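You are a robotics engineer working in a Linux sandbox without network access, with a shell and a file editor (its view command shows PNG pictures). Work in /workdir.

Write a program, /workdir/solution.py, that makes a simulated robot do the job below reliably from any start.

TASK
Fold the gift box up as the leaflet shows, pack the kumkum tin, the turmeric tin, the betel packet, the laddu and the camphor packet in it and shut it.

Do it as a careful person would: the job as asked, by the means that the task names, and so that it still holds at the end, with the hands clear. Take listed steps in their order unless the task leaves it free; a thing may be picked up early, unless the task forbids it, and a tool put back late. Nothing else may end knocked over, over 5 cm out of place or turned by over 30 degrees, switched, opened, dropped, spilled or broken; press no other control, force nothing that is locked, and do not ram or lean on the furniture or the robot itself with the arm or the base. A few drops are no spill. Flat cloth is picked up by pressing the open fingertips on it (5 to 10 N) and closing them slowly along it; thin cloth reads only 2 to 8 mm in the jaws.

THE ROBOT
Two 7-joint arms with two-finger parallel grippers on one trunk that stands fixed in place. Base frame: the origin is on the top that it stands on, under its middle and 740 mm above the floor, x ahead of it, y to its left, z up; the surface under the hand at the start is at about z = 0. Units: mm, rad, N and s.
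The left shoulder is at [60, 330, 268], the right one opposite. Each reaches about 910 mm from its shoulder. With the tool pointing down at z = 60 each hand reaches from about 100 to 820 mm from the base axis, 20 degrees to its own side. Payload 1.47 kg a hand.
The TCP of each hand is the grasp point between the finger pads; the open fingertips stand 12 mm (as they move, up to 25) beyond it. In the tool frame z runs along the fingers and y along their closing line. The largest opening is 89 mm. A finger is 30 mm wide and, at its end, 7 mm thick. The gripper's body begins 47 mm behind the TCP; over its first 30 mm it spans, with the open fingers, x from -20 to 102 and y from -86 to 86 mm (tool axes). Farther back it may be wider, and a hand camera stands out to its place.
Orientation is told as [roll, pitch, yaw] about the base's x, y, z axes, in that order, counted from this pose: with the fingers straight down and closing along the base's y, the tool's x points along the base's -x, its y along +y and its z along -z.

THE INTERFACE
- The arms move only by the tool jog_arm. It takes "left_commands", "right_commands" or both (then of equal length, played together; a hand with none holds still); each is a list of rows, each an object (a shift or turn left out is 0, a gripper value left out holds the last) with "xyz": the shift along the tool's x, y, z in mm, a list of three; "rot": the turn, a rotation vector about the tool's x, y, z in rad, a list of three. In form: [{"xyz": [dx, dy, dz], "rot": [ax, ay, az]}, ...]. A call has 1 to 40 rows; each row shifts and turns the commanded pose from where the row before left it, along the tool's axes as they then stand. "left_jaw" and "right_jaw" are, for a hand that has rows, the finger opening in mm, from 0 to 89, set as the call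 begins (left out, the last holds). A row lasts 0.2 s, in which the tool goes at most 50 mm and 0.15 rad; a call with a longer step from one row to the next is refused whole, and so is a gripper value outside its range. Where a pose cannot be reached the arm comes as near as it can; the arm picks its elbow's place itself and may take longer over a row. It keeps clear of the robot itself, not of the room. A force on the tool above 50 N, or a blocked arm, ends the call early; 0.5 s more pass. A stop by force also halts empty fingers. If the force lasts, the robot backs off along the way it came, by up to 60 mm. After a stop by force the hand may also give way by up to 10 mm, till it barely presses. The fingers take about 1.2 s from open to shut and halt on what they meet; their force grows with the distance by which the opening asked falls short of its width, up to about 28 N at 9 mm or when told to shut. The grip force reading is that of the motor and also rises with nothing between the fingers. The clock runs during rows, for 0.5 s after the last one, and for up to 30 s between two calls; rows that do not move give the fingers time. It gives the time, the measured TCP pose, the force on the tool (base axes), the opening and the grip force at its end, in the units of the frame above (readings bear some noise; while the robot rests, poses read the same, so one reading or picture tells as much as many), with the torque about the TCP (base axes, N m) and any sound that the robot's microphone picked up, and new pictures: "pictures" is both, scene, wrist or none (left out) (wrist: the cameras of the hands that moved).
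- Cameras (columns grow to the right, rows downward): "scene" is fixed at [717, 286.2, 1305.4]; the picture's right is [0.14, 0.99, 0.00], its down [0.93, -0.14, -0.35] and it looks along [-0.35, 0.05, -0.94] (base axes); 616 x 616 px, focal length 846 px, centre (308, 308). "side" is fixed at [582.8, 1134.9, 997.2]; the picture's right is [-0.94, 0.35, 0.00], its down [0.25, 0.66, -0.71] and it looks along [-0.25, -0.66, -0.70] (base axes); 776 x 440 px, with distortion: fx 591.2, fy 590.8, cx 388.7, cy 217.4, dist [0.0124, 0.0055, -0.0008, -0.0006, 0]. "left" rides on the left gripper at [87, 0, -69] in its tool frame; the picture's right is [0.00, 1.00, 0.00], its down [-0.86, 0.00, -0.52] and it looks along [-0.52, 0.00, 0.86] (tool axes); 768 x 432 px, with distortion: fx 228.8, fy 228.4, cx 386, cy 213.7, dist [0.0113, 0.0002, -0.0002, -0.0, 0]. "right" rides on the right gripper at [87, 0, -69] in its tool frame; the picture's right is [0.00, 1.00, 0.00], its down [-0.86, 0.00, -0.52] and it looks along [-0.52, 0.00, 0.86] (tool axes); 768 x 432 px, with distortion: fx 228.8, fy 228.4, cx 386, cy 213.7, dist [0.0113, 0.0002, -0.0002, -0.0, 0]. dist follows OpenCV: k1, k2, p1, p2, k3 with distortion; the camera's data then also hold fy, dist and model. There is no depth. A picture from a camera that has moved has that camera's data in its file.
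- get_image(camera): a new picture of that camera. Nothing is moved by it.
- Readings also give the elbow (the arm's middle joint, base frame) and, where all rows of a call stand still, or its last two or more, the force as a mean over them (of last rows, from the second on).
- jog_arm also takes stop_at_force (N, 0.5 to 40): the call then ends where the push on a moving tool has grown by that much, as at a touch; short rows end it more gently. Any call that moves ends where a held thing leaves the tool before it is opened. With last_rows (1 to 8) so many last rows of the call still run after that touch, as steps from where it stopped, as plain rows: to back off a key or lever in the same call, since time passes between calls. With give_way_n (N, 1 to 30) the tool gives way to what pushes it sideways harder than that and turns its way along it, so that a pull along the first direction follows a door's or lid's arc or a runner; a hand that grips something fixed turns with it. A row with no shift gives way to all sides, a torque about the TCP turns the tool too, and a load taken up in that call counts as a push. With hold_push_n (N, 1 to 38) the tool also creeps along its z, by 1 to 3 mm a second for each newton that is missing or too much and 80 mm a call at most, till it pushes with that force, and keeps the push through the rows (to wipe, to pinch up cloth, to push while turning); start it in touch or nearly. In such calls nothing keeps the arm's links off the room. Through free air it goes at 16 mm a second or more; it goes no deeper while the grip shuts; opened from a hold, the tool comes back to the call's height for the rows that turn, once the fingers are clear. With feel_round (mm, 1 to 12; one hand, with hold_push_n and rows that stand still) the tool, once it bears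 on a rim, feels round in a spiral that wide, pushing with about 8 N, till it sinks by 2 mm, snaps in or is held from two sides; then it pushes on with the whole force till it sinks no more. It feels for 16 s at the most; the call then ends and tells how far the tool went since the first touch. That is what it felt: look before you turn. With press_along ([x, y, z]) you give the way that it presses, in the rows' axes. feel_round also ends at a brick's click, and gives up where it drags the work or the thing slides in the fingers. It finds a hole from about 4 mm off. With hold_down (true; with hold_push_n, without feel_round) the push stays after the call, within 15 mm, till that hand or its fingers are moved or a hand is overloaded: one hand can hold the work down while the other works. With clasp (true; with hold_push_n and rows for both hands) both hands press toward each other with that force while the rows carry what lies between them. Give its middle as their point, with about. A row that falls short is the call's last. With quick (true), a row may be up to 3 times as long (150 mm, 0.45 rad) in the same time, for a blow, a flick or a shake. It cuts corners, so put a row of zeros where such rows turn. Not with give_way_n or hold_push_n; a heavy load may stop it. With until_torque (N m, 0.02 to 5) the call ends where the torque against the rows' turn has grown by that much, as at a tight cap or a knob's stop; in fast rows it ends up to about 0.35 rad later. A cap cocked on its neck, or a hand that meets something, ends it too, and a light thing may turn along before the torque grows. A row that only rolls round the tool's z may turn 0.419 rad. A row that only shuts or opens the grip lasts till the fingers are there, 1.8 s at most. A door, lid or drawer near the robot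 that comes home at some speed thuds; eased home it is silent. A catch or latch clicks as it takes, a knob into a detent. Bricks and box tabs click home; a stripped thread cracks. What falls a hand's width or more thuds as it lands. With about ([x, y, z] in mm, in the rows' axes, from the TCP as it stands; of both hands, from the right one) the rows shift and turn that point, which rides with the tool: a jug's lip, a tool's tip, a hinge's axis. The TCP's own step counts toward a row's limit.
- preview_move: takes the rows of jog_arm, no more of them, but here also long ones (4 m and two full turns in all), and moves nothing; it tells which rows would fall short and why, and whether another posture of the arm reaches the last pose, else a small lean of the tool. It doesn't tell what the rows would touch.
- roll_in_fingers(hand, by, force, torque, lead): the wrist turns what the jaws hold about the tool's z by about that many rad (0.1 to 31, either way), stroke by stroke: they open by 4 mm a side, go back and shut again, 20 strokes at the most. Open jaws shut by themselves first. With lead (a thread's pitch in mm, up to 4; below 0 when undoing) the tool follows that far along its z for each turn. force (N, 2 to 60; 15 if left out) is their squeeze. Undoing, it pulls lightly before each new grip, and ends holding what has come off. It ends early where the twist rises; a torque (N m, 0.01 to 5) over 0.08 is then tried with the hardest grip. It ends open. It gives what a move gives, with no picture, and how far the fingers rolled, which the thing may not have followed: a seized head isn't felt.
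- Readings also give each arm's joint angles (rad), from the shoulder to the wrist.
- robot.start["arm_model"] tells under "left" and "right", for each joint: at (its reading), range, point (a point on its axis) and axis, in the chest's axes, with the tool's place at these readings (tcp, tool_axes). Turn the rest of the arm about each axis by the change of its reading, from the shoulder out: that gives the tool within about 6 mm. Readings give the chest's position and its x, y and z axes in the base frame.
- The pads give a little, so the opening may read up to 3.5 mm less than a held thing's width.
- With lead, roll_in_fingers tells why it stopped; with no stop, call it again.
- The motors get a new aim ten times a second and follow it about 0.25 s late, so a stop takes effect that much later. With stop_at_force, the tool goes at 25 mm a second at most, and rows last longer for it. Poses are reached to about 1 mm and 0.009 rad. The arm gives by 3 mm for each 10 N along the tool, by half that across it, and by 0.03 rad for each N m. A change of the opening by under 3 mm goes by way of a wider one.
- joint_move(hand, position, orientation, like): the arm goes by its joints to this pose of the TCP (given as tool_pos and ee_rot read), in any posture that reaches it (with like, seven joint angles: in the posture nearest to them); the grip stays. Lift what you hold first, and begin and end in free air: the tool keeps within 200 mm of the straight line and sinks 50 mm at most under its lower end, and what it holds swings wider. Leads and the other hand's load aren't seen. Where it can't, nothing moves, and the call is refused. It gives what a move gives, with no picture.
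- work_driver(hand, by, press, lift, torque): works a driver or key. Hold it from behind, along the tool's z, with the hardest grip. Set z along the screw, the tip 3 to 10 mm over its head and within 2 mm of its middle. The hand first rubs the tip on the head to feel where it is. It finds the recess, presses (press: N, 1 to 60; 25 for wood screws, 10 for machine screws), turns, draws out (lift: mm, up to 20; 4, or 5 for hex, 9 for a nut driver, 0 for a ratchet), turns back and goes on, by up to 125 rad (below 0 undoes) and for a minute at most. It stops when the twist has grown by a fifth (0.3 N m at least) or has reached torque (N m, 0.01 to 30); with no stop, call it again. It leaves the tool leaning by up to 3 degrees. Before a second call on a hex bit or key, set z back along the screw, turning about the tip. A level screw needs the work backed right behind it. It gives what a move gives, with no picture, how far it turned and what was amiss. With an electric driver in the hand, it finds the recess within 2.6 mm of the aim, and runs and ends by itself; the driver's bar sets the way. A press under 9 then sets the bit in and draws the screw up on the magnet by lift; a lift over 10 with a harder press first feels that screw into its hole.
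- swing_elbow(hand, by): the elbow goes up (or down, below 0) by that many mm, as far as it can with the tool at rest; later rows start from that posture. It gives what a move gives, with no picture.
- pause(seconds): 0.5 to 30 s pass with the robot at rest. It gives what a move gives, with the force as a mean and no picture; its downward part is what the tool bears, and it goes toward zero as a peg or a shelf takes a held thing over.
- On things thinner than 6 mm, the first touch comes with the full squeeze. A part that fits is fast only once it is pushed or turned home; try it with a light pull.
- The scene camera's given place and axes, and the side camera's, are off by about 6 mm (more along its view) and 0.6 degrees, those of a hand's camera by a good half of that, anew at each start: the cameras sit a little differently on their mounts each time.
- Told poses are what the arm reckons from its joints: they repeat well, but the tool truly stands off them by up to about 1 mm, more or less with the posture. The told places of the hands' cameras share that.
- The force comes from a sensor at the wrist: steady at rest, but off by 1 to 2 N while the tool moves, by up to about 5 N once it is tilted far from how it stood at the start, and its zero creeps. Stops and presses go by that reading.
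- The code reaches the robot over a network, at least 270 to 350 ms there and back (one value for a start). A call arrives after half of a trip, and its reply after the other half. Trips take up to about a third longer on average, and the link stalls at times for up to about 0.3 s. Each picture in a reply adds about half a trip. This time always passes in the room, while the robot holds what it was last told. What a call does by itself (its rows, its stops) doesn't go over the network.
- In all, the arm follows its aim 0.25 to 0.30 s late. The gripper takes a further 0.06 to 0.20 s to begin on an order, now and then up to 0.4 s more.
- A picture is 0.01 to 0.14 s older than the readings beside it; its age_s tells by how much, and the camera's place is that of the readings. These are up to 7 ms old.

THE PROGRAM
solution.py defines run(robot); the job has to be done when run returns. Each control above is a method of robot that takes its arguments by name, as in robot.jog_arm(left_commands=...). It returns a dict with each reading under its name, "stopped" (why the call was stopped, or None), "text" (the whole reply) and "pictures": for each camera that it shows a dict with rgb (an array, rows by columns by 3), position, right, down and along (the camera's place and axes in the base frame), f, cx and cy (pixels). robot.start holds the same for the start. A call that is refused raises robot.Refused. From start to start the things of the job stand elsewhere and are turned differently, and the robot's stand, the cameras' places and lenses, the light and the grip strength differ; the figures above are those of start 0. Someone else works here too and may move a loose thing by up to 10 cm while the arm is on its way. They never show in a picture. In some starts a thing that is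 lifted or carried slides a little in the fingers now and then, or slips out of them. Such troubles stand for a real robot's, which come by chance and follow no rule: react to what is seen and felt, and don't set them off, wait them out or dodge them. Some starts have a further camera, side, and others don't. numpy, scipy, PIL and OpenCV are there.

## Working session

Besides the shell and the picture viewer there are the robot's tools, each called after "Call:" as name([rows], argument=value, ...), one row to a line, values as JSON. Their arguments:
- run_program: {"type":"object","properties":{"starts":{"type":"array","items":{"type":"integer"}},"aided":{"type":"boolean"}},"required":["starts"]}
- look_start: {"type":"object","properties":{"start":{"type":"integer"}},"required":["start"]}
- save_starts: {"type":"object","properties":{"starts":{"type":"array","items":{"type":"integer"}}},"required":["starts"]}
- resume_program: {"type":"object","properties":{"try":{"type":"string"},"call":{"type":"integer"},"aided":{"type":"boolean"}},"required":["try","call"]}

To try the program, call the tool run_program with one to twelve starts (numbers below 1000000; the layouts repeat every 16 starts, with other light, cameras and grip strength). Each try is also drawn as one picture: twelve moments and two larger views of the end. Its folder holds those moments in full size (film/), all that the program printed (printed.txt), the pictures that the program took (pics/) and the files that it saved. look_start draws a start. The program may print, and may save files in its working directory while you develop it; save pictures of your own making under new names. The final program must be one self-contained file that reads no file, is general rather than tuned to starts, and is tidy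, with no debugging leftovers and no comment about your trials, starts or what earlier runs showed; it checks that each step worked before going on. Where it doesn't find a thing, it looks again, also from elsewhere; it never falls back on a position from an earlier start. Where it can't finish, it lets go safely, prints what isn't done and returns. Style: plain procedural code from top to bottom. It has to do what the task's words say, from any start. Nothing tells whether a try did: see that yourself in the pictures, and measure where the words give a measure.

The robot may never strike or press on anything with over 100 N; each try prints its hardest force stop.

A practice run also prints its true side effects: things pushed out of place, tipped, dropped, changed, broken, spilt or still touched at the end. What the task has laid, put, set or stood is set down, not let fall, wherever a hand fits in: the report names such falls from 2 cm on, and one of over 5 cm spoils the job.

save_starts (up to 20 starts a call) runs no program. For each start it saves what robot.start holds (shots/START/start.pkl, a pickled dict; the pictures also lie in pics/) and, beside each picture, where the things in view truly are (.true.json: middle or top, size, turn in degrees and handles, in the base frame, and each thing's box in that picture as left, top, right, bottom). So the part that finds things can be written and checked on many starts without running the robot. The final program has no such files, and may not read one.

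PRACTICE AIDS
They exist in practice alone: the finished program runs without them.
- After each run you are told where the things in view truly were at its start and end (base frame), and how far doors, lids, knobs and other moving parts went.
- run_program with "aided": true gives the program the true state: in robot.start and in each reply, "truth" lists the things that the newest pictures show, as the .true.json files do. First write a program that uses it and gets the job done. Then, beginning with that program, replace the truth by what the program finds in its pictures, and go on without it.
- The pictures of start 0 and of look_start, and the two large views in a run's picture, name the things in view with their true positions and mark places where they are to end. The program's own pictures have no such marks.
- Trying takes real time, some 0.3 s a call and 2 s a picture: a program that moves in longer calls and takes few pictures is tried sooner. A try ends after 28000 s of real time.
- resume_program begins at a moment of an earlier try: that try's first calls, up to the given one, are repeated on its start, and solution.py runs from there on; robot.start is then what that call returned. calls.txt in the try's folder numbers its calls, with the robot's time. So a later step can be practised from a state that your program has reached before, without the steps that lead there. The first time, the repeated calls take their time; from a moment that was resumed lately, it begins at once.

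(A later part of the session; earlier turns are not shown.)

```bash
cd /workdir; cat src/b_vision.py src/e_plan.py
```

```text
# ---------------------------------------------------------------- pictures

CAMERAS = ("scene", "left", "right")
MOUNT_SPREAD = np.repeat([5.0, 0.5, 3.0, 0.3, 3.0, 0.3], 3)  # each camera's shift and turn on its mount


def prepared(name, picture):
    """Adds the colour measures that do not depend on brightness to a picture."""
    rgb = cv2.GaussianBlur(picture["rgb"].astype(np.float32), (0, 0), 0.7) + 6
    red, green = np.log(rgb[..., 0] / rgb[..., 1]), np.log(rgb[..., 1] / rgb[..., 2])
    return dict(picture, name=name, red=red, green=green, yellow=green - np.abs(red), light=rgb.max(2))


def take(name):
    return prepared(name, job.robot.get_image(camera=name)["pictures"][name])


def camera(picture, mounts=None):
    """The place and the axes of a picture's camera, corrected for how it sits on its mount."""
    at = 6 * CAMERAS.index(picture["name"])
    mount = (job.mounts if mounts is None else mounts)[at:at + 6]
    axes = np.stack([picture["right"], picture["down"], picture["along"]], 1)
    return picture["position"] + axes @ mount[:3], axes @ Rotation.from_rotvec(np.radians(mount[3:])).as_matrix()


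def project(picture, points, mounts=None):
    position, axes = camera(picture, mounts)
    local = (points - position) @ axes
    flat = local[..., :2] / np.maximum(local[..., 2:], 5)
    flat = flat * lens(picture, flat)
    return flat * (picture["f"], picture.get("fy", picture["f"])) + (picture["cx"], picture["cy"])


def lens(picture, flat):
    k1, k2 = picture.get("dist", (0, 0))[:2]
    square = np.minimum(dot(flat, flat), 4)[..., None]
    return 1 + k1 * square + k2 * square ** 2


def unproject(picture, pixels, z):
    """The points at height z that these pixels show."""
    position, axes = camera(picture)
    flat = (np.asarray(pixels, float) - (picture["cx"], picture["cy"])) / (picture["f"], picture.get("fy", picture["f"]))
    flat = flat / lens(picture, flat / lens(picture, flat))
    rays = flat @ axes[:, :2].T + axes[:, 2]
    return position + rays * ((z - position[2]) / np.minimum(rays[..., 2], -1e-3))[..., None]


def sample(image, pixels, outside=0.0):
    """The image's values at an n x m x 2 array of pixels."""
    parts = [cv2.remap(image, np.clip(part, -9, 9999).astype(np.float32), None, cv2.INTER_LINEAR, borderValue=outside)
             for part in np.array_split(pixels, len(pixels) // 30000 + 1)]
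    return np.concatenate(parts)


def blobs(mask, least):
    """The middles of a mask's patches, largest first."""
    _, _, stats, middles = cv2.connectedComponentsWithStats(mask.astype(np.uint8))
    areas = stats[1:, cv2.CC_STAT_AREA]
    return middles[1:][[k for k in np.argsort(-areas) if areas[k] >= least]]


def best_spot(merit, spots, steps):
    """The spot (x, y, yaw) of the highest merit, searched among spots and then about the best in finer steps."""
    for step in steps:
        spots = (spots[np.argsort(-merit(spots))[:4], None] + lattice(*[range(-2, 3)] * 3) * step).reshape(-1, 3)
    merits = merit(spots)
    return spots[merits.argmax()], merits.max()


def match(pictures, images, inside, outside, spots, steps):
    """The spot where the images are set at a thing's inside points and clear at its outside points; each scores up to 1."""
    def merit(spots):
        return sum(sign * sample(image, project(picture, carried(placed(spots), points))).mean(1)
                   for picture, image in zip(pictures, images) for sign, points in ((1, inside), (-1, outside)))

    return best_spot(merit, spots, steps)


# ---------------------------------------------------------------- finding the box

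def outlines(picture, spot, folds, mounts=None):
    """The mask of where the box would be in a picture."""
    mask = np.zeros(picture["yellow"].shape, np.float32)
    for panel in panel_corners(folds):
        outline = project(picture, carried(placed(spot), panel), mounts)
        cv2.fillPoly(mask, [np.int32(np.clip(outline, -9999, 9999) * 8)], 1, shift=3)
    return mask


def cover(pictures, spot, folds):
    """How well the box, so placed and folded, covers what is yellow and leaves the rest free."""
    return sum((outlines(picture, spot, folds) * np.where(picture["yellow"] > 0.55, 1, -0.6 * (picture["light"] > 40))).sum()
               for picture in pictures)


def search_box(pictures, folds, near=None):
    """A rough spot of the box, searched near a spot or else about the largest yellow patches."""
    images = [(picture["yellow"] > 0.55).astype(np.float32) for picture in pictures]
    corners = panel_corners(folds)
    inside = np.concatenate([0.8 * panel + 0.2 * panel.mean(0) for panel in corners] + [[panel.mean(0) for panel in corners]])
    shadow = np.zeros((700, 700), np.uint8)
    for panel in corners:
        cv2.fillPoly(shadow, [np.int32(panel[:, :2] + 350)], 1)
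    border = cv2.findContours(cv2.dilate(shadow, np.ones((33, 33))), cv2.RETR_EXTERNAL, cv2.CHAIN_APPROX_NONE)[0][0]
    outside = np.pad(border[::28, 0] - 350.0, ((0, 0), (0, 1)))
    if near is None:
        middles = np.concatenate([unproject(picture, blobs(image, 1000)[:2], 20) for picture, image in zip(pictures, images)])
        spots = middles[:, None] * (1, 1, 0) + lattice(range(-140, 141, 20), range(-140, 141, 20), range(0, 360, 10))
        spots = np.unique(np.round(spots.reshape(-1, 3) / (20, 20, 10)), axis=0) * (20, 20, 10)
    else:
        spots = near + lattice(range(-120, 121, 15), range(-120, 121, 15), range(-35, 36, 7))
    return match(pictures, images, inside, outside, spots, [(7, 7, 3), (2, 2, 1)])[0] if len(spots) else None


def box_rims(state):
    """The rims of all panels in the base frame: points, points 1 mm along, and points on the card's face."""
    poses = panel_poses(dict(zip(HINGES, state[3:])))
    rims = [[carried(poses[name], points + offset) for offset in (0, along, Z * CARD / 2)]
            for name, (points, along) in RIMS.items()]
    return carried(placed(state[:3]), np.concatenate(rims, 1))


def box_edges(picture, state, mounts, reach):
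    """Follows the box's expected silhouette and finds the yellow edge within reach pixels of it.

    Gives the rim points found, their outward normals, where along these they belong, and at how many points
    the yellow goes on beyond the silhouette.
    """
    pixels, ahead, face = project(picture, box_rims(state), mounts)
    normals = unit(ahead - pixels)[:, ::-1] * (1, -1)
    covered = outlines(picture, state[:3], dict(zip(HINGES, state[3:])), mounts)
    beside = sample(covered, pixels[:, None] + normals[:, None] * [[-7], [-3], [3], [7]], 0.5)
    outward = np.sign(beside[:, :2].sum(1) - beside[:, 2:].sum(1))
    sought = np.flatnonzero(np.abs(beside[:, :2].sum(1) - beside[:, 2:].sum(1)) > 1.9)
    if len(sought) == 0:
        return sought, np.zeros((0, 2)), np.zeros(0), 0
    normals = (normals * outward[:, None])[sought]
    thickness = np.abs(dot((face - pixels)[sought], normals))
    steps = np.arange(-reach - 3, reach + 4)
    lines = pixels[sought, None] + normals[:, None] * (thickness[:, None] + steps)[..., None]
    yellow = np.clip(sample(picture["yellow"], lines), 0.1, 0.8)
    drop = yellow[:, :-6] + yellow[:, 1:-5] - yellow[:, 5:-1] - yellow[:, 6:]
    best = (drop - 0.01 * np.abs(steps[3:-3])).argmax(1)
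    window = np.take_along_axis(yellow, best[:, None] + np.arange(7), 1)
    inner, outer = window[:, 0], window[:, 6]
    edge = steps[best] + ((window[:, 1:6] - outer[:, None]).sum(1) / np.maximum(inner - outer, 0.1)) + 0.5
    lit = np.take_along_axis(sample(picture["light"], lines), best[:, None] + 6, 1)[:, 0] > 32
    found = (inner > 0.55) & (inner - outer > 0.3) & lit
    goals = dot(pixels[sought], normals) + edge
    return sought[found], normals[found], goals[found], np.sum(yellow[:, reach + 6] > 0.55)


def fit_box(pictures, spot, folds):
    """Fits the box's spot, its hinge angles and the cameras' mounts to the yellow edges in the pictures."""
    expected = np.concatenate([spot, [folds[name] for name in HINGES], job.mounts])
    spread = np.array([40, 40, 20] + [8 if folds[name] > 5 else 1 for name in HINGES])
    size = len(spread)
    prior = np.zeros((len(expected),) * 2)
    prior[:size, :size] = np.diag(spread ** -2.0)
    prior[size:, size:] = job.mount_weight
    values = expected.copy()
    for reach in (14, 14, 9, 6, 4, 3, 3):
        edges = [box_edges(picture, values[:size], values[size:], reach) for picture in pictures]

        def misses(trial):
            points = box_rims(trial[:size])[0]
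            return np.concatenate([dot(project(picture, points[index], trial[size:]), normals) - goals
                                   for picture, (index, normals, goals, _) in zip(pictures, edges)])

        miss = misses(values)
        slopes = np.stack([(misses(values + step) - miss) / 0.05 for step in 0.05 * np.eye(len(values))], 1)
        change = np.zeros(len(values))
        for _ in range(4):
            trust = 1 / (1 + ((miss + slopes @ change) / (0.25 * reach)) ** 2) ** 2 / (0.7 * reach) ** 2
            weight = slopes.T @ (slopes * trust[:, None]) + prior
            change = np.linalg.solve(weight, prior @ (expected - values) - slopes.T @ (trust * miss))
        values += change
    doubt = np.linalg.inv(weight)
    hits = np.sum(np.abs(miss + slopes @ change) < 1.2)
    return SimpleNamespace(
        spot=values[:3], folds=dict(zip(HINGES, values[3:size])), mounts=values[size:],
        mount_weight=np.linalg.inv(doubt[size:, size:]), doubt=np.sqrt(np.diag(doubt))[:size],
        hits=hits, share=hits / (hits + 2 * sum(edge[3] for edge in edges) + 10))


# ---------------------------------------------------------------- finding the leaflet and the board

def on_leaflet(cells):
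    """Points of the leaning sheet, given across it and up it from its foot, in the leaflet's frame."""
    return np.array([(u, t * sin(LEAFLET_TILT) - 90, t * cos(LEAFLET_TILT) + 4) for u, t in cells])


def find_leaflet(pictures):
    """The leaflet's spot, by its two rows of four yellow drawings above a row of two."""
    drawings = [(u, t) for u in (-153, -51, 51, 153) for t in (130, 214)] + [(-102, 45), (102, 45)]
    inside = on_leaflet([(u + du, t + dt) for u, t in drawings for du, dt in ((-20, -6), (20, 6), (0, 14), (0, -14))])
    outside = on_leaflet([(u, t) for u in (-204, -102, 0, 102, 204) for t in (90, 130, 172, 214, 256)]
                         + [(u, t) for u in (-153, -51, 51, 153) for t in (90, 172, 270)]
                         + [(u, 45) for u in (-185, -20, 20, 185)])
    images = [np.clip((picture["yellow"] - 0.15) / 0.25, 0, 1) for picture in pictures]
    spots = []
    for picture in pictures:
        middles = blobs((picture["yellow"] > 0.33) & (picture["light"] > 40), 150)[:14]
        for drawing in on_leaflet(drawings):
            for yaw in range(0, 360, 5):
                spots.append((unproject(picture, middles, drawing[2]) - carried(turn(Z, yaw), [drawing])) * (1, 1, 0) + Z * yaw)
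    spots = np.concatenate(spots)
    if len(spots) == 0:
        return None, 0
    return match(pictures, images, inside, outside, spots, [(6, 6, 2), (2, 2, 1)])


def purple(picture):
    return (picture["green"] < -0.15) & (picture["red"] > 0.08) & (picture["red"] < 0.55)


def find_board(pictures):
    images = [purple(picture).astype(np.float32) for picture in pictures]
    middles = np.concatenate([unproject(picture, blobs(image, 300)[:1], BOARD_TOP) for picture, image in zip(pictures, images)])
    if len(middles) == 0:
        return None, 0
    spots = middles[:, None] * (1, 1, 0) + lattice(range(-80, 81, 16), range(-80, 81, 16), range(0, 180, 10))
    inside = np.concatenate([rim(rectangle(-80 + k, 80 - k, -120 + k, 120 - k), 20, BOARD_TOP)[0] for k in (6, 30)])
    outside = rim(rectangle(-88, 88, -128, 128), 20, BOARD_TOP)[0]
    return match(pictures, images, inside, outside, spots.reshape(-1, 3), [(5, 5, 3), (2, 2, 1)])


def find_room_bearing(picture, leaflet):
    """The direction of the table's edges and the walls: that of the long straight lines, near the leaflet's own."""
    cells = lattice(range(-700, 701, 4), range(-1000, 301, 4), [0]).reshape(351, -1, 3)
    plain = cv2.erode(np.uint8((picture["yellow"] < 0.33) & ~purple(picture)), np.ones((9, 9)))
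    sheet = on_leaflet(rectangle(-230, 230, -20, 320))
    cv2.fillPoly(plain, [np.int32(np.clip(project(picture, carried(placed(leaflet), sheet)), -9999, 9999))], 0)
    scores = {}
    for yaw in leaflet[2] + np.arange(-15, 16):
        pixels = project(picture, carried(placed([*leaflet[:2], yaw]), cells))
        shade = np.log(sample(picture["light"], pixels, 1.0))
        valid = cv2.erode(sample(np.float32(plain), pixels), np.ones((5, 5))) > 0.99
        lines = [(np.clip(np.gradient(shade, axis=axis), -0.04, 0.04) * valid).sum(1 - axis) for axis in (0, 1)]
        scores[yaw] = sum((np.diff(line) ** 2).sum() for line in lines)
    return max(scores, key=scores.get)


# ---------------------------------------------------------------- finding the gifts

def tint(picture, gift):
    """How much each pixel has of a gift's colour."""
    def ramp(measure, none, full):
        return np.clip((picture[measure] - none) / (full - none), 0, 1)

    return ramp("light", 15, 30) * {
        "kumkum tin": lambda: ramp("red", 0.4, 0.56) * ramp("green", 0.7, 0.45) * ramp("green", -0.25, -0.1),
        "turmeric tin": lambda: ramp("green", 0.45, 0.75) * ramp("red", 0.4, 0.28) * ramp("red", -0.15, 0)
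        * (1 - cv2.dilate(outlines(picture, job.spot, job.folds), np.ones((7, 7)))),
        "betel packet": lambda: ramp("red", -0.03, -0.22) * ramp("green", 0.05, 0.2),
        "laddu": lambda: ramp("red", 0.26, 0.38) * ramp("green", 0.45, 0.7),
        "camphor packet": lambda: ramp("green", 0.32, 0.04) * ramp("green", -0.25, -0.1) * ramp("red", 0.24, 0.14)
        * ramp("red", -0.24, -0.14) * ramp("light", 40, 70),
    }[gift]()


def gift_outline(gift, margin=0):
    """Points round a gift's foot, so far outside it."""
    length, width, _ = np.array(GIFTS[gift][0]) / 2 + margin
    if "packet" in gift:
        return np.array([(length * x, width * y, 0) for x, y, _ in rim(rectangle(-1, 1, -1, 1), 0.5)[0]])
    return np.array([(length * cos(angle), width * sin(angle), 0) for angle in np.arange(0, 360, 22.5)])


def within(frame, points, half_width, half_depth):
    return (np.abs(carried(np.linalg.inv(frame), points * (1, 1, 0))[:, :2]) < (half_width, half_depth)).all(1)


def gift_poses(spots):
    """The poses of gifts at these spots, their feet on the board, on the box's floor or on the table."""
    poses = placed(spots)
    poses[:, 2, 3] = np.select([within(job.board, spots, 80, 120), within(placed(job.spot), spots, SIDE_X, WALL_Y)], [BOARD_TOP, CARD])
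    return poses


def find_gift(pictures, gift, near, reach):
    """The spot within reach of a point where the pictures best show the gift's silhouette in its colour, and the score."""
    images, height = [tint(picture, gift) for picture in pictures], GIFTS[gift][0][2]
    levels = (0.4 * height, 0.6 * height) if gift == "laddu" else (0, height)

    def merit(spots):
        poses = gift_poses(spots)
        return sum(weight * np.minimum(*[sample(image, project(picture, carried(poses, gift_outline(gift, margin) + z * Z))) for z in levels]).mean(1)
                   for picture, image in zip(pictures, images) for margin, weight in ((-9, 0.4), (-3, 0.6), (3, -0.6), (8, -0.4)))

    around = np.arange(-reach, reach + 1, 7)
    spots = lattice(around + near[0], around + near[1], range(0, 180, 30 if "packet" in gift else 180))
    tops = gift_poses(spots)[:, None, :3, 3] + Z * levels[1]
    likely = sum(sample(cv2.blur(image, (5, 5)), project(picture, tops))[:, 0] for picture, image in zip(pictures, images)) > 0.25
    return best_spot(merit, spots[likely], [(2.5, 2.5, 7), (0.8, 0.8, 2)]) if likely.any() else (None, 0)


# ---------------------------------------------------------------- where the box can be worked on

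BOTH = (1, -1)
CELL = np.array([15, 15, 7.5])
ENOUGH, ROOMY, TOO_TIGHT = 10, 35, -25  # leeways
SETBACK = 12  # the leeway that a way loses each time it fails
REGRIP, CARRY_HEIGHT = 500, 260  # a new grip is worth 500 mm of sliding
POSTS, POST_RADII = np.array([*BASE.values(), (0, 0, 0)]), np.array([65, 65, 55])
FLOOR_RESTS = rectangle(-70, 70, -55, 70)


def way(hand, poses, other_poses=None, rests=(), lifts=None, dislike=0, **choices):
    """One way to do a step.

    It has the hand's key poses in the box frame, the other hand's at the same moments, points that need table
    under them, and the area (x0, x1, y0, y1) in which card is lifted.
    """
    keys = {hand: np.array(poses)}
    if other_poses is not None:
        keys[OTHER[hand]] = np.array(other_poses)
    name = (hand, keys[hand][0].tobytes(), len(poses))
    return SimpleNamespace(hand=hand, keys=keys, rests=[(x, y, 0) for x, y in [*FLOOR_RESTS, *rests]], lifts=lifts,
                           name=name, dislike=dislike + SETBACK * job.setbacks.count(name), **choices)


def way_leeway(choice, spots):
    """The least room that a way has, with the box at each of the spots."""
    boxes = placed(spots)
    least = on_table(carried(boxes, choice.rests)) + 30
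    if choice.lifts:
        posts = carried(np.linalg.inv(boxes), POSTS)[..., :2]
        gaps = np.linalg.norm(posts - np.clip(posts, choice.lifts[::2], choice.lifts[1::2]), axis=-1) - POST_RADII
        least = np.minimum(least, 2 * gaps.min(1) + ENOUGH)
    rolls = {hand: np.zeros(len(spots)) for hand in choice.keys}
    for k in range(len(choice.keys[choice.hand])):
        live = np.flatnonzero(least > -60)
        rooms, arms = [least[live]], []
        for hand, keys in choice.keys.items():
            joints, span, balls = posture(hand, boxes[live] @ keys[k])
            rooms += [*margins(hand, joints, span, balls), above_board(balls) + ENOUGH]
            if keys[k, :3, 0] @ keys[k - 1, :3, 0] > 0.25:  # the wrist cannot roll through the end of its range
                rooms.append(np.where(np.abs(joints[:, 6] - rolls[hand][live]) > 180, -60, np.inf))
            rolls[hand][live] = joints[:, 6]
            arms.append(balls)
        if len(arms) == 2:
            rooms.append(gap_between(*arms, skip=len(HAND_BALLS)))
        least[live] = np.min(rooms, 0)
    return least - choice.dislike


def above_board(balls):
    """The gap between an arm and the board with what stands on it."""
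    return ((np.abs(carried(np.linalg.inv(job.board), balls)) - (72, 112, 35)).max(-1) - RADII).min(-1)


def best_way(ways):
    """The way that suits the box's spot best, the one nearer to where the hands are if there is room, and its leeway."""
    rooms = np.array([way_leeway(choice, job.spot[None])[0] for choice in ways])
    effort = [np.abs(polar(choice.hand, placed(job.spot) @ choice.keys[choice.hand][0])
                     - polar(choice.hand, job.aims[choice.hand])) @ (1, 5, 1, 1, 1, 1) / 100 + choice.dislike for choice in ways]
    best = np.argmax(np.minimum(rooms, ROOMY) - effort)
    return ways[best], rooms[best]


def box_gaps(spots):
    """At each spot: the box's gap to what would stop it, to the board, and from its flat parts to the robot's posts."""
    poses = placed(spots)

    def gaps(panels, points):
        mask = np.zeros((500, 500), np.uint8)
        for panel in panels:
            cv2.fillPoly(mask, [np.int32(panel[:, :2] / 2 + 250.5)], 1)
        shape = 2 * (cv2.distanceTransform(1 - mask, cv2.DIST_L2, 5) - cv2.distanceTransform(mask, cv2.DIST_L2, 5))
        return sample(shape, (points[:, :2] - poses[:, None, :2, 3]) @ poses[:, :2, :2] / 2 + 250, 300.0)

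    panels = panel_corners(job.folds)
    standing = panels[:1] + [panel for panel in panels if panel[:, 2].max() > 15]
    firm = np.minimum(gaps(panels, job.leaflet_rim).min(1), (gaps(standing, POSTS) - POST_RADII).min(1))
    return firm, gaps(panels, job.board_rim).min(1), (gaps(panels, POSTS) - POST_RADII).min(1)


def open_cells(lift):
    """A grid of spots about the box's own: the spots it can pass, their places in the grid, and the box's gaps there."""
    first, last = np.int32(((40, -850) - job.spot[:2]) / CELL[:2]), np.int32(((820, 850) - job.spot[:2]) / CELL[:2])
    cells = lattice(*[range(min(a, 0), max(b, 0) + 1) for a, b in zip(first, last)], np.arange(360 / CELL[2]))
    spots = job.spot + cells * CELL
    support = on_table(carried(placed(spots), [(x, y, 0) for x, y in FLOOR_RESTS]))
    cells, spots = [values[support >= min(-10, *support[~cells.any(1)] - 1)] for values in (cells, spots)]
    firm, board, posts = box_gaps(spots)
    firm = np.minimum(firm, posts) if lift else firm
    here = ~cells.any(1)
    off_board = board >= min(6, *board[here] - 2)
    keep = (firm >= min(6, *firm[here] - 2)) & (off_board | (lift > 0))
    return spots[keep], np.int32(cells[keep]), off_board[keep], np.minimum(firm, board)[keep], posts[keep]


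def plan_move(ways, later, grips, lift):
    """Plans moves to a spot that suits one of the ways and, if it can, the later steps too.

    Gives the first move's grip, the spots that it passes, and the leeway at the end of all moves.
    The graph has a layer of spots for the box at rest and one for each grip.
    """
    spots, cells, off_board, gap, posts = open_cells(lift)
    count, start = len(spots), np.flatnonzero(~cells.any(1))[0]
    cells = cells - cells.min(0) + (1, 1, 0)
    grid = np.full((*(cells.max(0)[:2] + 2), round(360 / CELL[2])), -1)
    grid[tuple(cells.T)] = np.arange(count)
    toll = 1 + np.clip(25 - gap, 0, 25) / 4 + np.clip(10 - posts, 0, 30) / 10
    steps = [(1, 0, 0), (0, 1, 0), (1, 1, 0), (1, -1, 0), (0, 0, 1), (1, 0, 1), (-1, 0, 1), (0, 1, 1), (0, -1, 1)]
    edges = []
    for layer, grip in enumerate(grips, 1):
        pose = grip.keys[grip.hand][-1]
        room = np.min([leeway(grip.hand, shift(Z * z) @ placed(spots) @ pose) for z in {0, lift}], 0)
        usable, cost = np.append(room > 5, False), toll + np.clip(25 - room, 0, 25) / 8
        ends = np.flatnonzero(usable[:-1] & off_board)
        edges.append((ends, layer * count + ends, np.full(len(ends), REGRIP / 2 + 20 * grip.dislike)))
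        for step in steps if grip.turns else steps[:4]:
            beside = grid[tuple(((cells + step) % grid.shape).T)]
            pairs = np.flatnonzero(usable[:-1] & usable[beside])
            edges.append((layer * count + pairs, layer * count + beside[pairs], CELL[0] * np.linalg.norm(step) * cost[pairs]))
    tails, heads, lengths = map(np.concatenate, zip(*edges))
    graph = coo_matrix((lengths, (tails, heads)), ((len(grips) + 1) * count,) * 2).tocsr()
    effort, before = dijkstra(graph, directed=False, indices=start, return_predecessors=True)

    goals = np.argsort(effort[:count])[:np.isfinite(effort[:count]).sum()]
    goals = np.concatenate([goals[:2000], goals[2000::len(goals) // 5000 + 1]])
    room = np.max([way_leeway(choice, spots[goals]) for choice in ways], 0)
    score = effort[goals] + 60 * np.maximum(ENOUGH + 10 - room, 0) + 15 * np.maximum(ROOMY - room, 0) + 150 * (toll[goals] - 1)
    shortlist = np.argsort(score)[:3000]
    for step in later:
        later_room = np.max([way_leeway(choice, spots[goals[shortlist]]) for choice in step], 0)
        score[shortlist] += 25 * np.clip(ENOUGH + 15 - later_room, 0, 85)
    best = shortlist[score[shortlist].argmin()]
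    nodes = [goals[best]]
    while nodes[-1] != start:
        nodes.append(before[nodes[-1]])
    if len(nodes) == 1:
        return None, None, room[best]
    layers, route = np.divmod(nodes[-2::-1], count)
    route = spots[route[:np.argmin(layers)]]
    route[:, 2] = np.unwrap(route[:, 2], period=360)
    route[1:-1] = (route[:-2] + route[1:-1] + route[2:]) / 3
    return grips[layers[0] - 1], route, room[best]
```

```bash
cd /workdir; cat src/f_look.py src/g_fold.py
```

```text
# ---------------------------------------------------------------- keeping track of things

CERTAIN, SURE, UNSURE = 0.85, 0.72, 0.55  # how far the edges seen agree with the box as fitted


def locate(pictures, doubt):
    """The best fit of the box: near where it was, or else anywhere. Hinges in doubt may stand at any listed angle."""
    def fitted(spot):
        folds = dict(job.folds)
        for name, angles in doubt.items():
            folds[name] = max(angles, key=lambda angle: cover(pictures, spot, {**folds, name: angle}) - 4 * abs(angle - job.folds[name]))
        return fit_box(pictures, spot, folds)

    fits = []
    if job.spot is not None:
        fits.append(fitted(job.spot))
        if fits[0].share < CERTAIN:
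            fits.append(fitted(search_box(pictures, job.folds, job.spot)))
    if not any(fit.share >= SURE for fit in fits) and (spot := search_box(pictures, job.folds)) is not None:
        corners = np.concatenate(panel_corners(job.folds))
        ends = Y * (corners[:, 1].min() + corners[:, 1].max())
        fits += [fitted(spot), fitted(np.append(carried(placed(spot), [ends])[0, :2], spot[2] + 180))]
    return max(fits, key=lambda fit: fit.hits, default=None)


def look(*hands, doubt={}, pictures=()):
    """Looks at the box from above and from these hands, and notes its spot and its folds."""
    fit = locate([*pictures, *(take(name) for name in ("scene", *hands))], doubt)
    if fit is None or fit.share < UNSURE:
        raise Stuck("the box cannot be made out")
    job.spot, job.folds = fit.spot, {**fit.folds, **job.settled}
    if pictures and fit.share >= SURE:
        job.mounts, job.mount_weight = fit.mounts, fit.mount_weight
    return fit


def box_in_place(hand):
    """Looks at the box from a hand, and tells whether it is still where it was."""
    before = job.spot
    look(hand)
    return np.linalg.norm(job.spot[:2] - before[:2]) < 15 and abs(wrap(job.spot[2] - before[2])) < 5


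def settle(folds):
    """Notes hinges as finished; from now on they are taken to stand at these angles."""
    job.settled.update(folds)
    job.folds.update(folds)


def try_camera(hand):
    """Learns how a hand's camera sits on its mount, by looking at the box with the hand rolled both ways."""
    home, pictures = job.aims[hand], [take(hand)]
    values = polar(hand, home)
    for side in BOTH:
        for roll in (90, 70, 50, 30):
            pose = turn(Z, side * roll, home[:3, 3]) @ home
            if abs(values[5] + side * roll) < 165 and leeway(hand, sweep(hand, home, pose)).min() > ENOUGH:
                swing(hand, pose)
                pictures.append(take(hand))
                break
    swing(hand, home)
    if look(pictures=pictures).share >= SURE:
        job.untried_cameras.remove(hand)


def survey():
    """Finds the leaflet, the board and the blank, looking about with both hands till all three are clear."""
    pictures = [prepared(name, job.robot.start["pictures"][name]) for name in CAMERAS]
    for roll in (0, 110, -110, None):
        (leaflet, leaflet_score), (board, board_score), fit = find_leaflet(pictures), find_board(pictures), locate(pictures, {})
        if roll is None or (leaflet_score > 1.2 and board_score > 1.2 and fit and fit.share > SURE):
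            break
        for hand in HANDS:
            rise(hand, height=PARKING_HEIGHT)
            swing(hand, unpolar(hand, (250, -35 * SIGN[hand], PARKING_HEIGHT + HAND_LENGTH, 0, 0, roll * SIGN[hand])))
            pictures.append(take(hand))
        pictures.append(take("scene"))
    if leaflet is None or board is None or fit is None:
        raise Stuck("the leaflet, the board or the box cannot be found")
    job.spot = fit.spot
    map_room(leaflet, find_room_bearing(pictures[0], leaflet), board, job.spot)


# ---------------------------------------------------------------- taking hold of the box and moving it

def on_side(s, y, facing, out, z, opening=CARD, lean=0, flank=0):
    """A pose at side s, so far out from its hinge, the hand leaning over the floor."""
    return aim((s * (SIDE_X + out), y, z), (0, facing), opening, lean, (-s, 0), flank)


def on_front(x, facing, out=-3.5, z=20, opening=10, lean=0, flank=0):
    """A pose at the front wall, so far out from its hinge, the hand leaning over the floor."""
    return aim((x, -WALL_Y - out, z), (facing, 0), opening, lean, (0, 1), flank)


def pinch(hand, poses, what, least=0.5, most=7, pace=5, rest=3):
    """Shuts the jaws while going through poses, and checks that they hold what they should."""
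    work(hand, poses, jaw=0, pace=pace, rest=rest)
    if not least < reading(hand, "grip_width") < most:
        jog(hand, [], rest=3)
    if not least < reading(hand, "grip_width") < most:
        raise Stuck(f"the {hand} hand missed {what}")


def let_go(hand, opening=40):
    jog(hand, [], jaw=opening, rest=2)
    rise(hand)


def pinch_side(hand, s, y, facing, z=18):
    """Takes a side deep between the fingers, which stands it upright."""
    reach = WALL_H * cos(job.folds["side", s])
    opening, low = max(reach + 30, 42), np.interp(reach, (10, 45), (z, 9))
    work(hand, [raised(on_side(s, y, facing, reach / 2 + 2, 0), 75)], jaw=opening)
    work(hand, [on_side(s, y, facing, reach / 2 + 2, low, opening)], pace=30)
    pinch(hand, [on_side(s, y, facing, 0, low + 1), on_side(s, y, facing, 0, z)], "a side")
    job.folds["side", s] = max(job.folds["side", s], 50)


def pinch_front(hand, x, facing, out=-3.5, opening=40, z=20):
    """Takes the finished front wall between the fingers, which also draws the box under them."""
    work(hand, [raised(on_front(x, facing, out), 75)], jaw=opening)
    work(hand, [on_front(x, facing, out, z)], pace=30)
    pinch(hand, [on_front(x, facing, z=z)], "the front wall", 6, 13, pace=3)


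def press_down(hand, pose, force, above=75):
    """Sets the fingertips down at a pose and leaves them pressing with about that force."""
    work(hand, [raised(pose, above), shift(5 * Z) @ pose])
    if not touch_down(hand, 13):
        raise Stuck(f"the {hand} hand found nothing to press on")
    for _ in range(6):
        lack = force - reading(hand, "contact_force")[2]
        if lack < 3:
            return
        jog(hand, [shift(-Z * min(6, lack / 2.2)) @ job.aims[hand]], pace=3, rest=1)
    raise Stuck(f"the {hand} hand could not press firmly")


def box_grips():
    """The ways to take hold of the box as it now is; the flat blank can only be drawn along under the fingertips."""
    grips = []
    for hand in HANDS:
        for facing in BOTH:
            grips += [way(hand, [on_side(s, 0, facing, 0, 18)], at="side", s=s, facing=facing, turns=True)
                      for s in BOTH if job.folds["side", s] >= HALF_UP]
            if "front" in job.settled:
                grips.append(way(hand, [on_front(0, facing)], at="front", facing=facing, turns=True))
    return grips or [way(hand, [aim((0, 0, CARD), facing)], at="floor", turns=False)
                     for hand in HANDS for facing in ((1, 0), (-1, 0), (0, 1), (0, -1))]


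def move_box(grip, route, lift):
    """Takes the box by a grip and slides it along the route, or carries it at a height."""
    hand, z = grip.hand, 29 if job.packed else 18
    if grip.at == "side":
        pinch_side(hand, grip.s, 0, grip.facing, z)
    elif grip.at == "front":
        pinch_front(hand, 0, grip.facing, z=z)
    else:
        jog(hand, [], jaw=0, rest=1)
        press_down(hand, grip.keys[hand][0], 12)
    hold = aim_in_box(hand)
    path = [job.aims[hand], *(shift(lift * Z) @ placed(spot) @ hold for spot in (job.spot, *route[1:])), placed(route[-1]) @ hold]
    try:
        jog(hand, path, pace=25, holding=grip.at != "floor")
    except Stuck:
        if lift:
            jog(hand, path[nearest(path, job.aims[hand])::-1], pace=25)
        raise
    job.spot = route[-1]
    let_go(hand, 0 if grip.at == "floor" else 36)
    look(hand)


def approach(choice, onward=()):
    """Brings a way's hand above the box for a close look, and tells whether the box is where it was."""
    keys, job.way = placed(job.spot) @ choice.keys[choice.hand], choice
    make_room(choice.hand, np.array([*keys, *onward]))
    travel(choice.hand, keys[0])
    if choice.hand in job.untried_cameras:
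        try_camera(choice.hand)
    return box_in_place(choice.hand)


def prepare(ways, later=()):
    """Moves the box till one of the ways has room, and gives that way with its hand above the box."""
    for _ in range(10):
        choice, room = best_way(ways)
        grip = None
        if room < ENOUGH:
            grips, lift = box_grips(), 0
            grip, route, reached = plan_move(ways, later, grips, lift)
            if reached < 0 and "front" not in job.settled and grips[0].at == "side":
                carry = plan_move(ways, later, grips, CARRY_HEIGHT)
                if carry[2] > reached + 10:
                    (grip, route, reached), lift = carry, CARRY_HEIGHT
        if grip:
            if approach(grip, shift(lift * Z) @ placed(route) @ grip.keys[grip.hand][0]):
                move_box(grip, route, lift)
        elif room < TOO_TIGHT:
            break
        elif approach(choice):
            return choice
    raise Stuck("there is no room to work on the box")


# ---------------------------------------------------------------- the sides and their ears

HALF_UP, STANDING = 42, 76  # angles of a side
SIDE_DOUBT = {("side", s): range(0, 97, 6) for s in BOTH}


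def lift_ways(sides):
    return [way(hand, [on_side(s, y, facing, 12, 0, 89), on_side(s, y, facing, 60, 0), on_side(s, y, facing, 6, 15, 75, 23),
                       on_side(s, y, facing, 22, 38, 12, 40), on_side(s, y, facing, 0, 110)],
                rests=[(s * 150, y)], lifts=(*sorted((s * 100, s * 153)), -118, 118), dislike=abs(y) / 5, s=s, y=y, facing=facing)
            for hand in HANDS for s in sides for facing in BOTH for y in (0, 25, -25)]


def prise_side(choice):
    """One finger pins the floor while the other catches the side's edge and prises it up a little."""
    hand = choice.hand

    def heel(out, z, opening, lean):
        return on_side(choice.s, choice.y, choice.facing, out - 33.5, z, opening, lean, opening / 2)

    jog(hand, [], jaw=89, rest=1)
    press_down(hand, heel(0, CARD, 89, -2.2), 15, above=25)
    level = aim_in_box(hand)[2, 3] - heel(0, 0, 89, -2.2)[2, 3]
    work(hand, [heel(2, level, 84, -2.2)], jaw=73, rest=2)
    work(hand, [heel(5, level - 1 - lean / 10, 79 - lean / 5, lean) for lean in np.linspace(-1, 10, 15)])
    work(hand, [heel(5 + 4 * part, level - 2 - 1.3 * part, 77 - 6 * part, 10 + 12 * part) for part in np.linspace(0, 1, 15)], jaw=69, rest=5)
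    work(hand, [heel(2, 10, 89, 16), heel(0, 35, 89, 0)], jaw=89, rest=1)
    job.folds["side", choice.s] = max(job.folds["side", choice.s] + 3, 6)
    look(hand)


def gather_side(choice):
    """Shuts the fingers over a side that is off the table, so that it rises between them; tells whether it did."""
    def over_side(out, z, opening):
        return on_side(choice.s, choice.y, choice.facing, out, z, opening)

    hand, opening = choice.hand, WALL_H + 12
    jog(hand, [], jaw=opening, rest=1)
    press_down(hand, over_side(25, CARD, opening), 11, above=40)
    level = aim_in_box(hand)[2, 3] - over_side(25, 0, opening)[2, 3]
    work(hand, [over_side(28, level + 2, 52)], jaw=0, rest=2)
    work(hand, [over_side(38, 15, 12)], pace=5)
    return 1 < reading(hand, "grip_width") < 30


def lift_side(choice):
    """Works a side off the table and bends it half up."""
    hand, s = choice.hand, choice.s
    for _ in range(3):
        for _ in range(3):
            if job.folds["side", s] < 17:
                prise_side(choice)
        if gather_side(choice):
            break
        let_go(hand, 89)
        look(hand)
        job.folds["side", s] = min(job.folds["side", s], 10)
    else:
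        raise Stuck("a side would not come off the table")
    gap = reading(hand, "grip_width")
    tips, slope = carried(in_box(hand), [Z * fingertip(gap)])[0], 0.3
    for _ in range(20):
        slope = np.arcsin(np.clip((tips[2] + gap * np.tan(slope) - CARD) / WALL_H, 0, 0.8))
    hinge, hold = (tips[0] + s * (gap / 2 - WALL_H * np.cos(slope)) * (gap > 7), 0, CARD / 2), aim_in_box(hand)
    work(hand, [turn(-s * Y, angle, hinge) @ hold for angle in range(8, 41, 8)], rest=5)
    jog(hand, [], jaw=70, rest=2)
    clear = on_side(s, choice.y, choice.facing, 25, 60, 70)
    work(hand, [clear, raised(clear, travel_height())])
    job.folds["side", s] = 48
    look(hand, doubt=SIDE_DOUBT)
    if job.folds["side", s] < HALF_UP:
        raise Stuck("a side sank back")


def crease_path(s, facing, z, leans):
    """A hand that holds a side at height z as it leans the side inward."""
    return [turn(-s * Y, lean, (s * SIDE_X, 0, CARD / 2)) @ on_side(s, 0, facing, 0, z) for lean in leans]


def flatten_path(s, facing, angles):
    """A leaning, slightly open hand as its outer fingertip presses a side down to these angles."""
    return [on_side(s, 0, facing, 39 * cos(angle) + 1.5 * sin(angle), 1.5 + 39 * sin(angle) - 1.5 * cos(angle), 11, 44, -5.5)
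            for angle in angles]


def crease_ways(sides):
    return [way(hand, [on_side(s, 0, facing, 20, 10), *crease_path(s, facing, 38, (0, 44)), *flatten_path(s, facing, [162])], s=s, facing=facing)
            for hand in HANDS for s in sides for facing in BOTH]


def crease_side(choice):
    """Bends a side far past upright, so that it springs back to square."""
    hand, s, facing, leans = choice.hand, choice.s, choice.facing, np.linspace(0, 44, 7)
    pinch_side(hand, s, 0, facing)
    work(hand, crease_path(s, facing, 18, leans[:-1]), rest=3, holding=True)
    work(hand, crease_path(s, facing, 18, leans[-3::-1]))
    work(hand, [on_side(s, 0, facing, 4, 18)], jaw=40, rest=2)
    work(hand, [on_side(s, 0, facing, 4, 38, 40)])
    pinch(hand, crease_path(s, facing, 38, [0]), "a side", pace=2)
    work(hand, crease_path(s, facing, 38, leans), holding=True)
    work(hand, flatten_path(s, facing, [134]), jaw=11, rest=2)
    work(hand, flatten_path(s, facing, np.linspace(134, 162, 6)), rest=15)
    work(hand, [*flatten_path(s, facing, (148, 134)), *crease_path(s, facing, 38, leans[::-1])])
    let_go(hand, 30)
    job.folds["side", s] = 88
    look(hand, doubt=SIDE_DOUBT)
    if job.folds["side", s] < STANDING:
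        raise Stuck("a side does not stand up")
    settle({("side", s): 88})


def ear_path(s, t, facing, angles):
    hinge = (s * SIDE_X, t * 61, 0)
    return [turn(Z, s * t * angle, hinge) @ on_side(s, t * 97, facing, 0, 27) for angle in angles]


def ear_ways(ears):
    return [way(hand, ear_path(s, t, facing, (0, 30, 60, 90, 125, 155)), s=s, t=t, facing=facing)
            for hand in HANDS for _, s, t in ears for facing in BOTH]


def fold_ear(choice):
    """Rolls an ear in and well past square, bearing down a little so that the box does not spin with it."""
    hand, s, t = choice.hand, choice.s, choice.t
    hinge, start = (s * SIDE_X, t * 61, 0), ear_path(s, t, choice.facing, [0])[0]
    beside = shift(X * s * 12) @ start
    work(hand, [raised(beside, 75)], jaw=70)
    work(hand, [beside], pace=30)
    pinch(hand, [start], "an ear", pace=3)
    work(hand, [turn(t * X, 2, hinge) @ pose for pose in ear_path(s, t, choice.facing, np.linspace(0, 155, 20))], rest=15, holding=True)
    work(hand, ear_path(s, t, choice.facing, np.linspace(148, 90, 8)))
    let_go(hand, 30)
    box = placed(job.spot) @ turn(Z, s * t * 7, hinge)
    job.spot, job.folds["ear", s, t] = np.array([*box[:2, 3], heading(box[:3, 0])]), 83
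    look(hand, doubt={("ear", s, t): (0, 30, 83)})
    if job.folds["ear", s, t] < 60:
        raise Stuck("an ear did not stay in")
    settle({("ear", s, t): 85})
```

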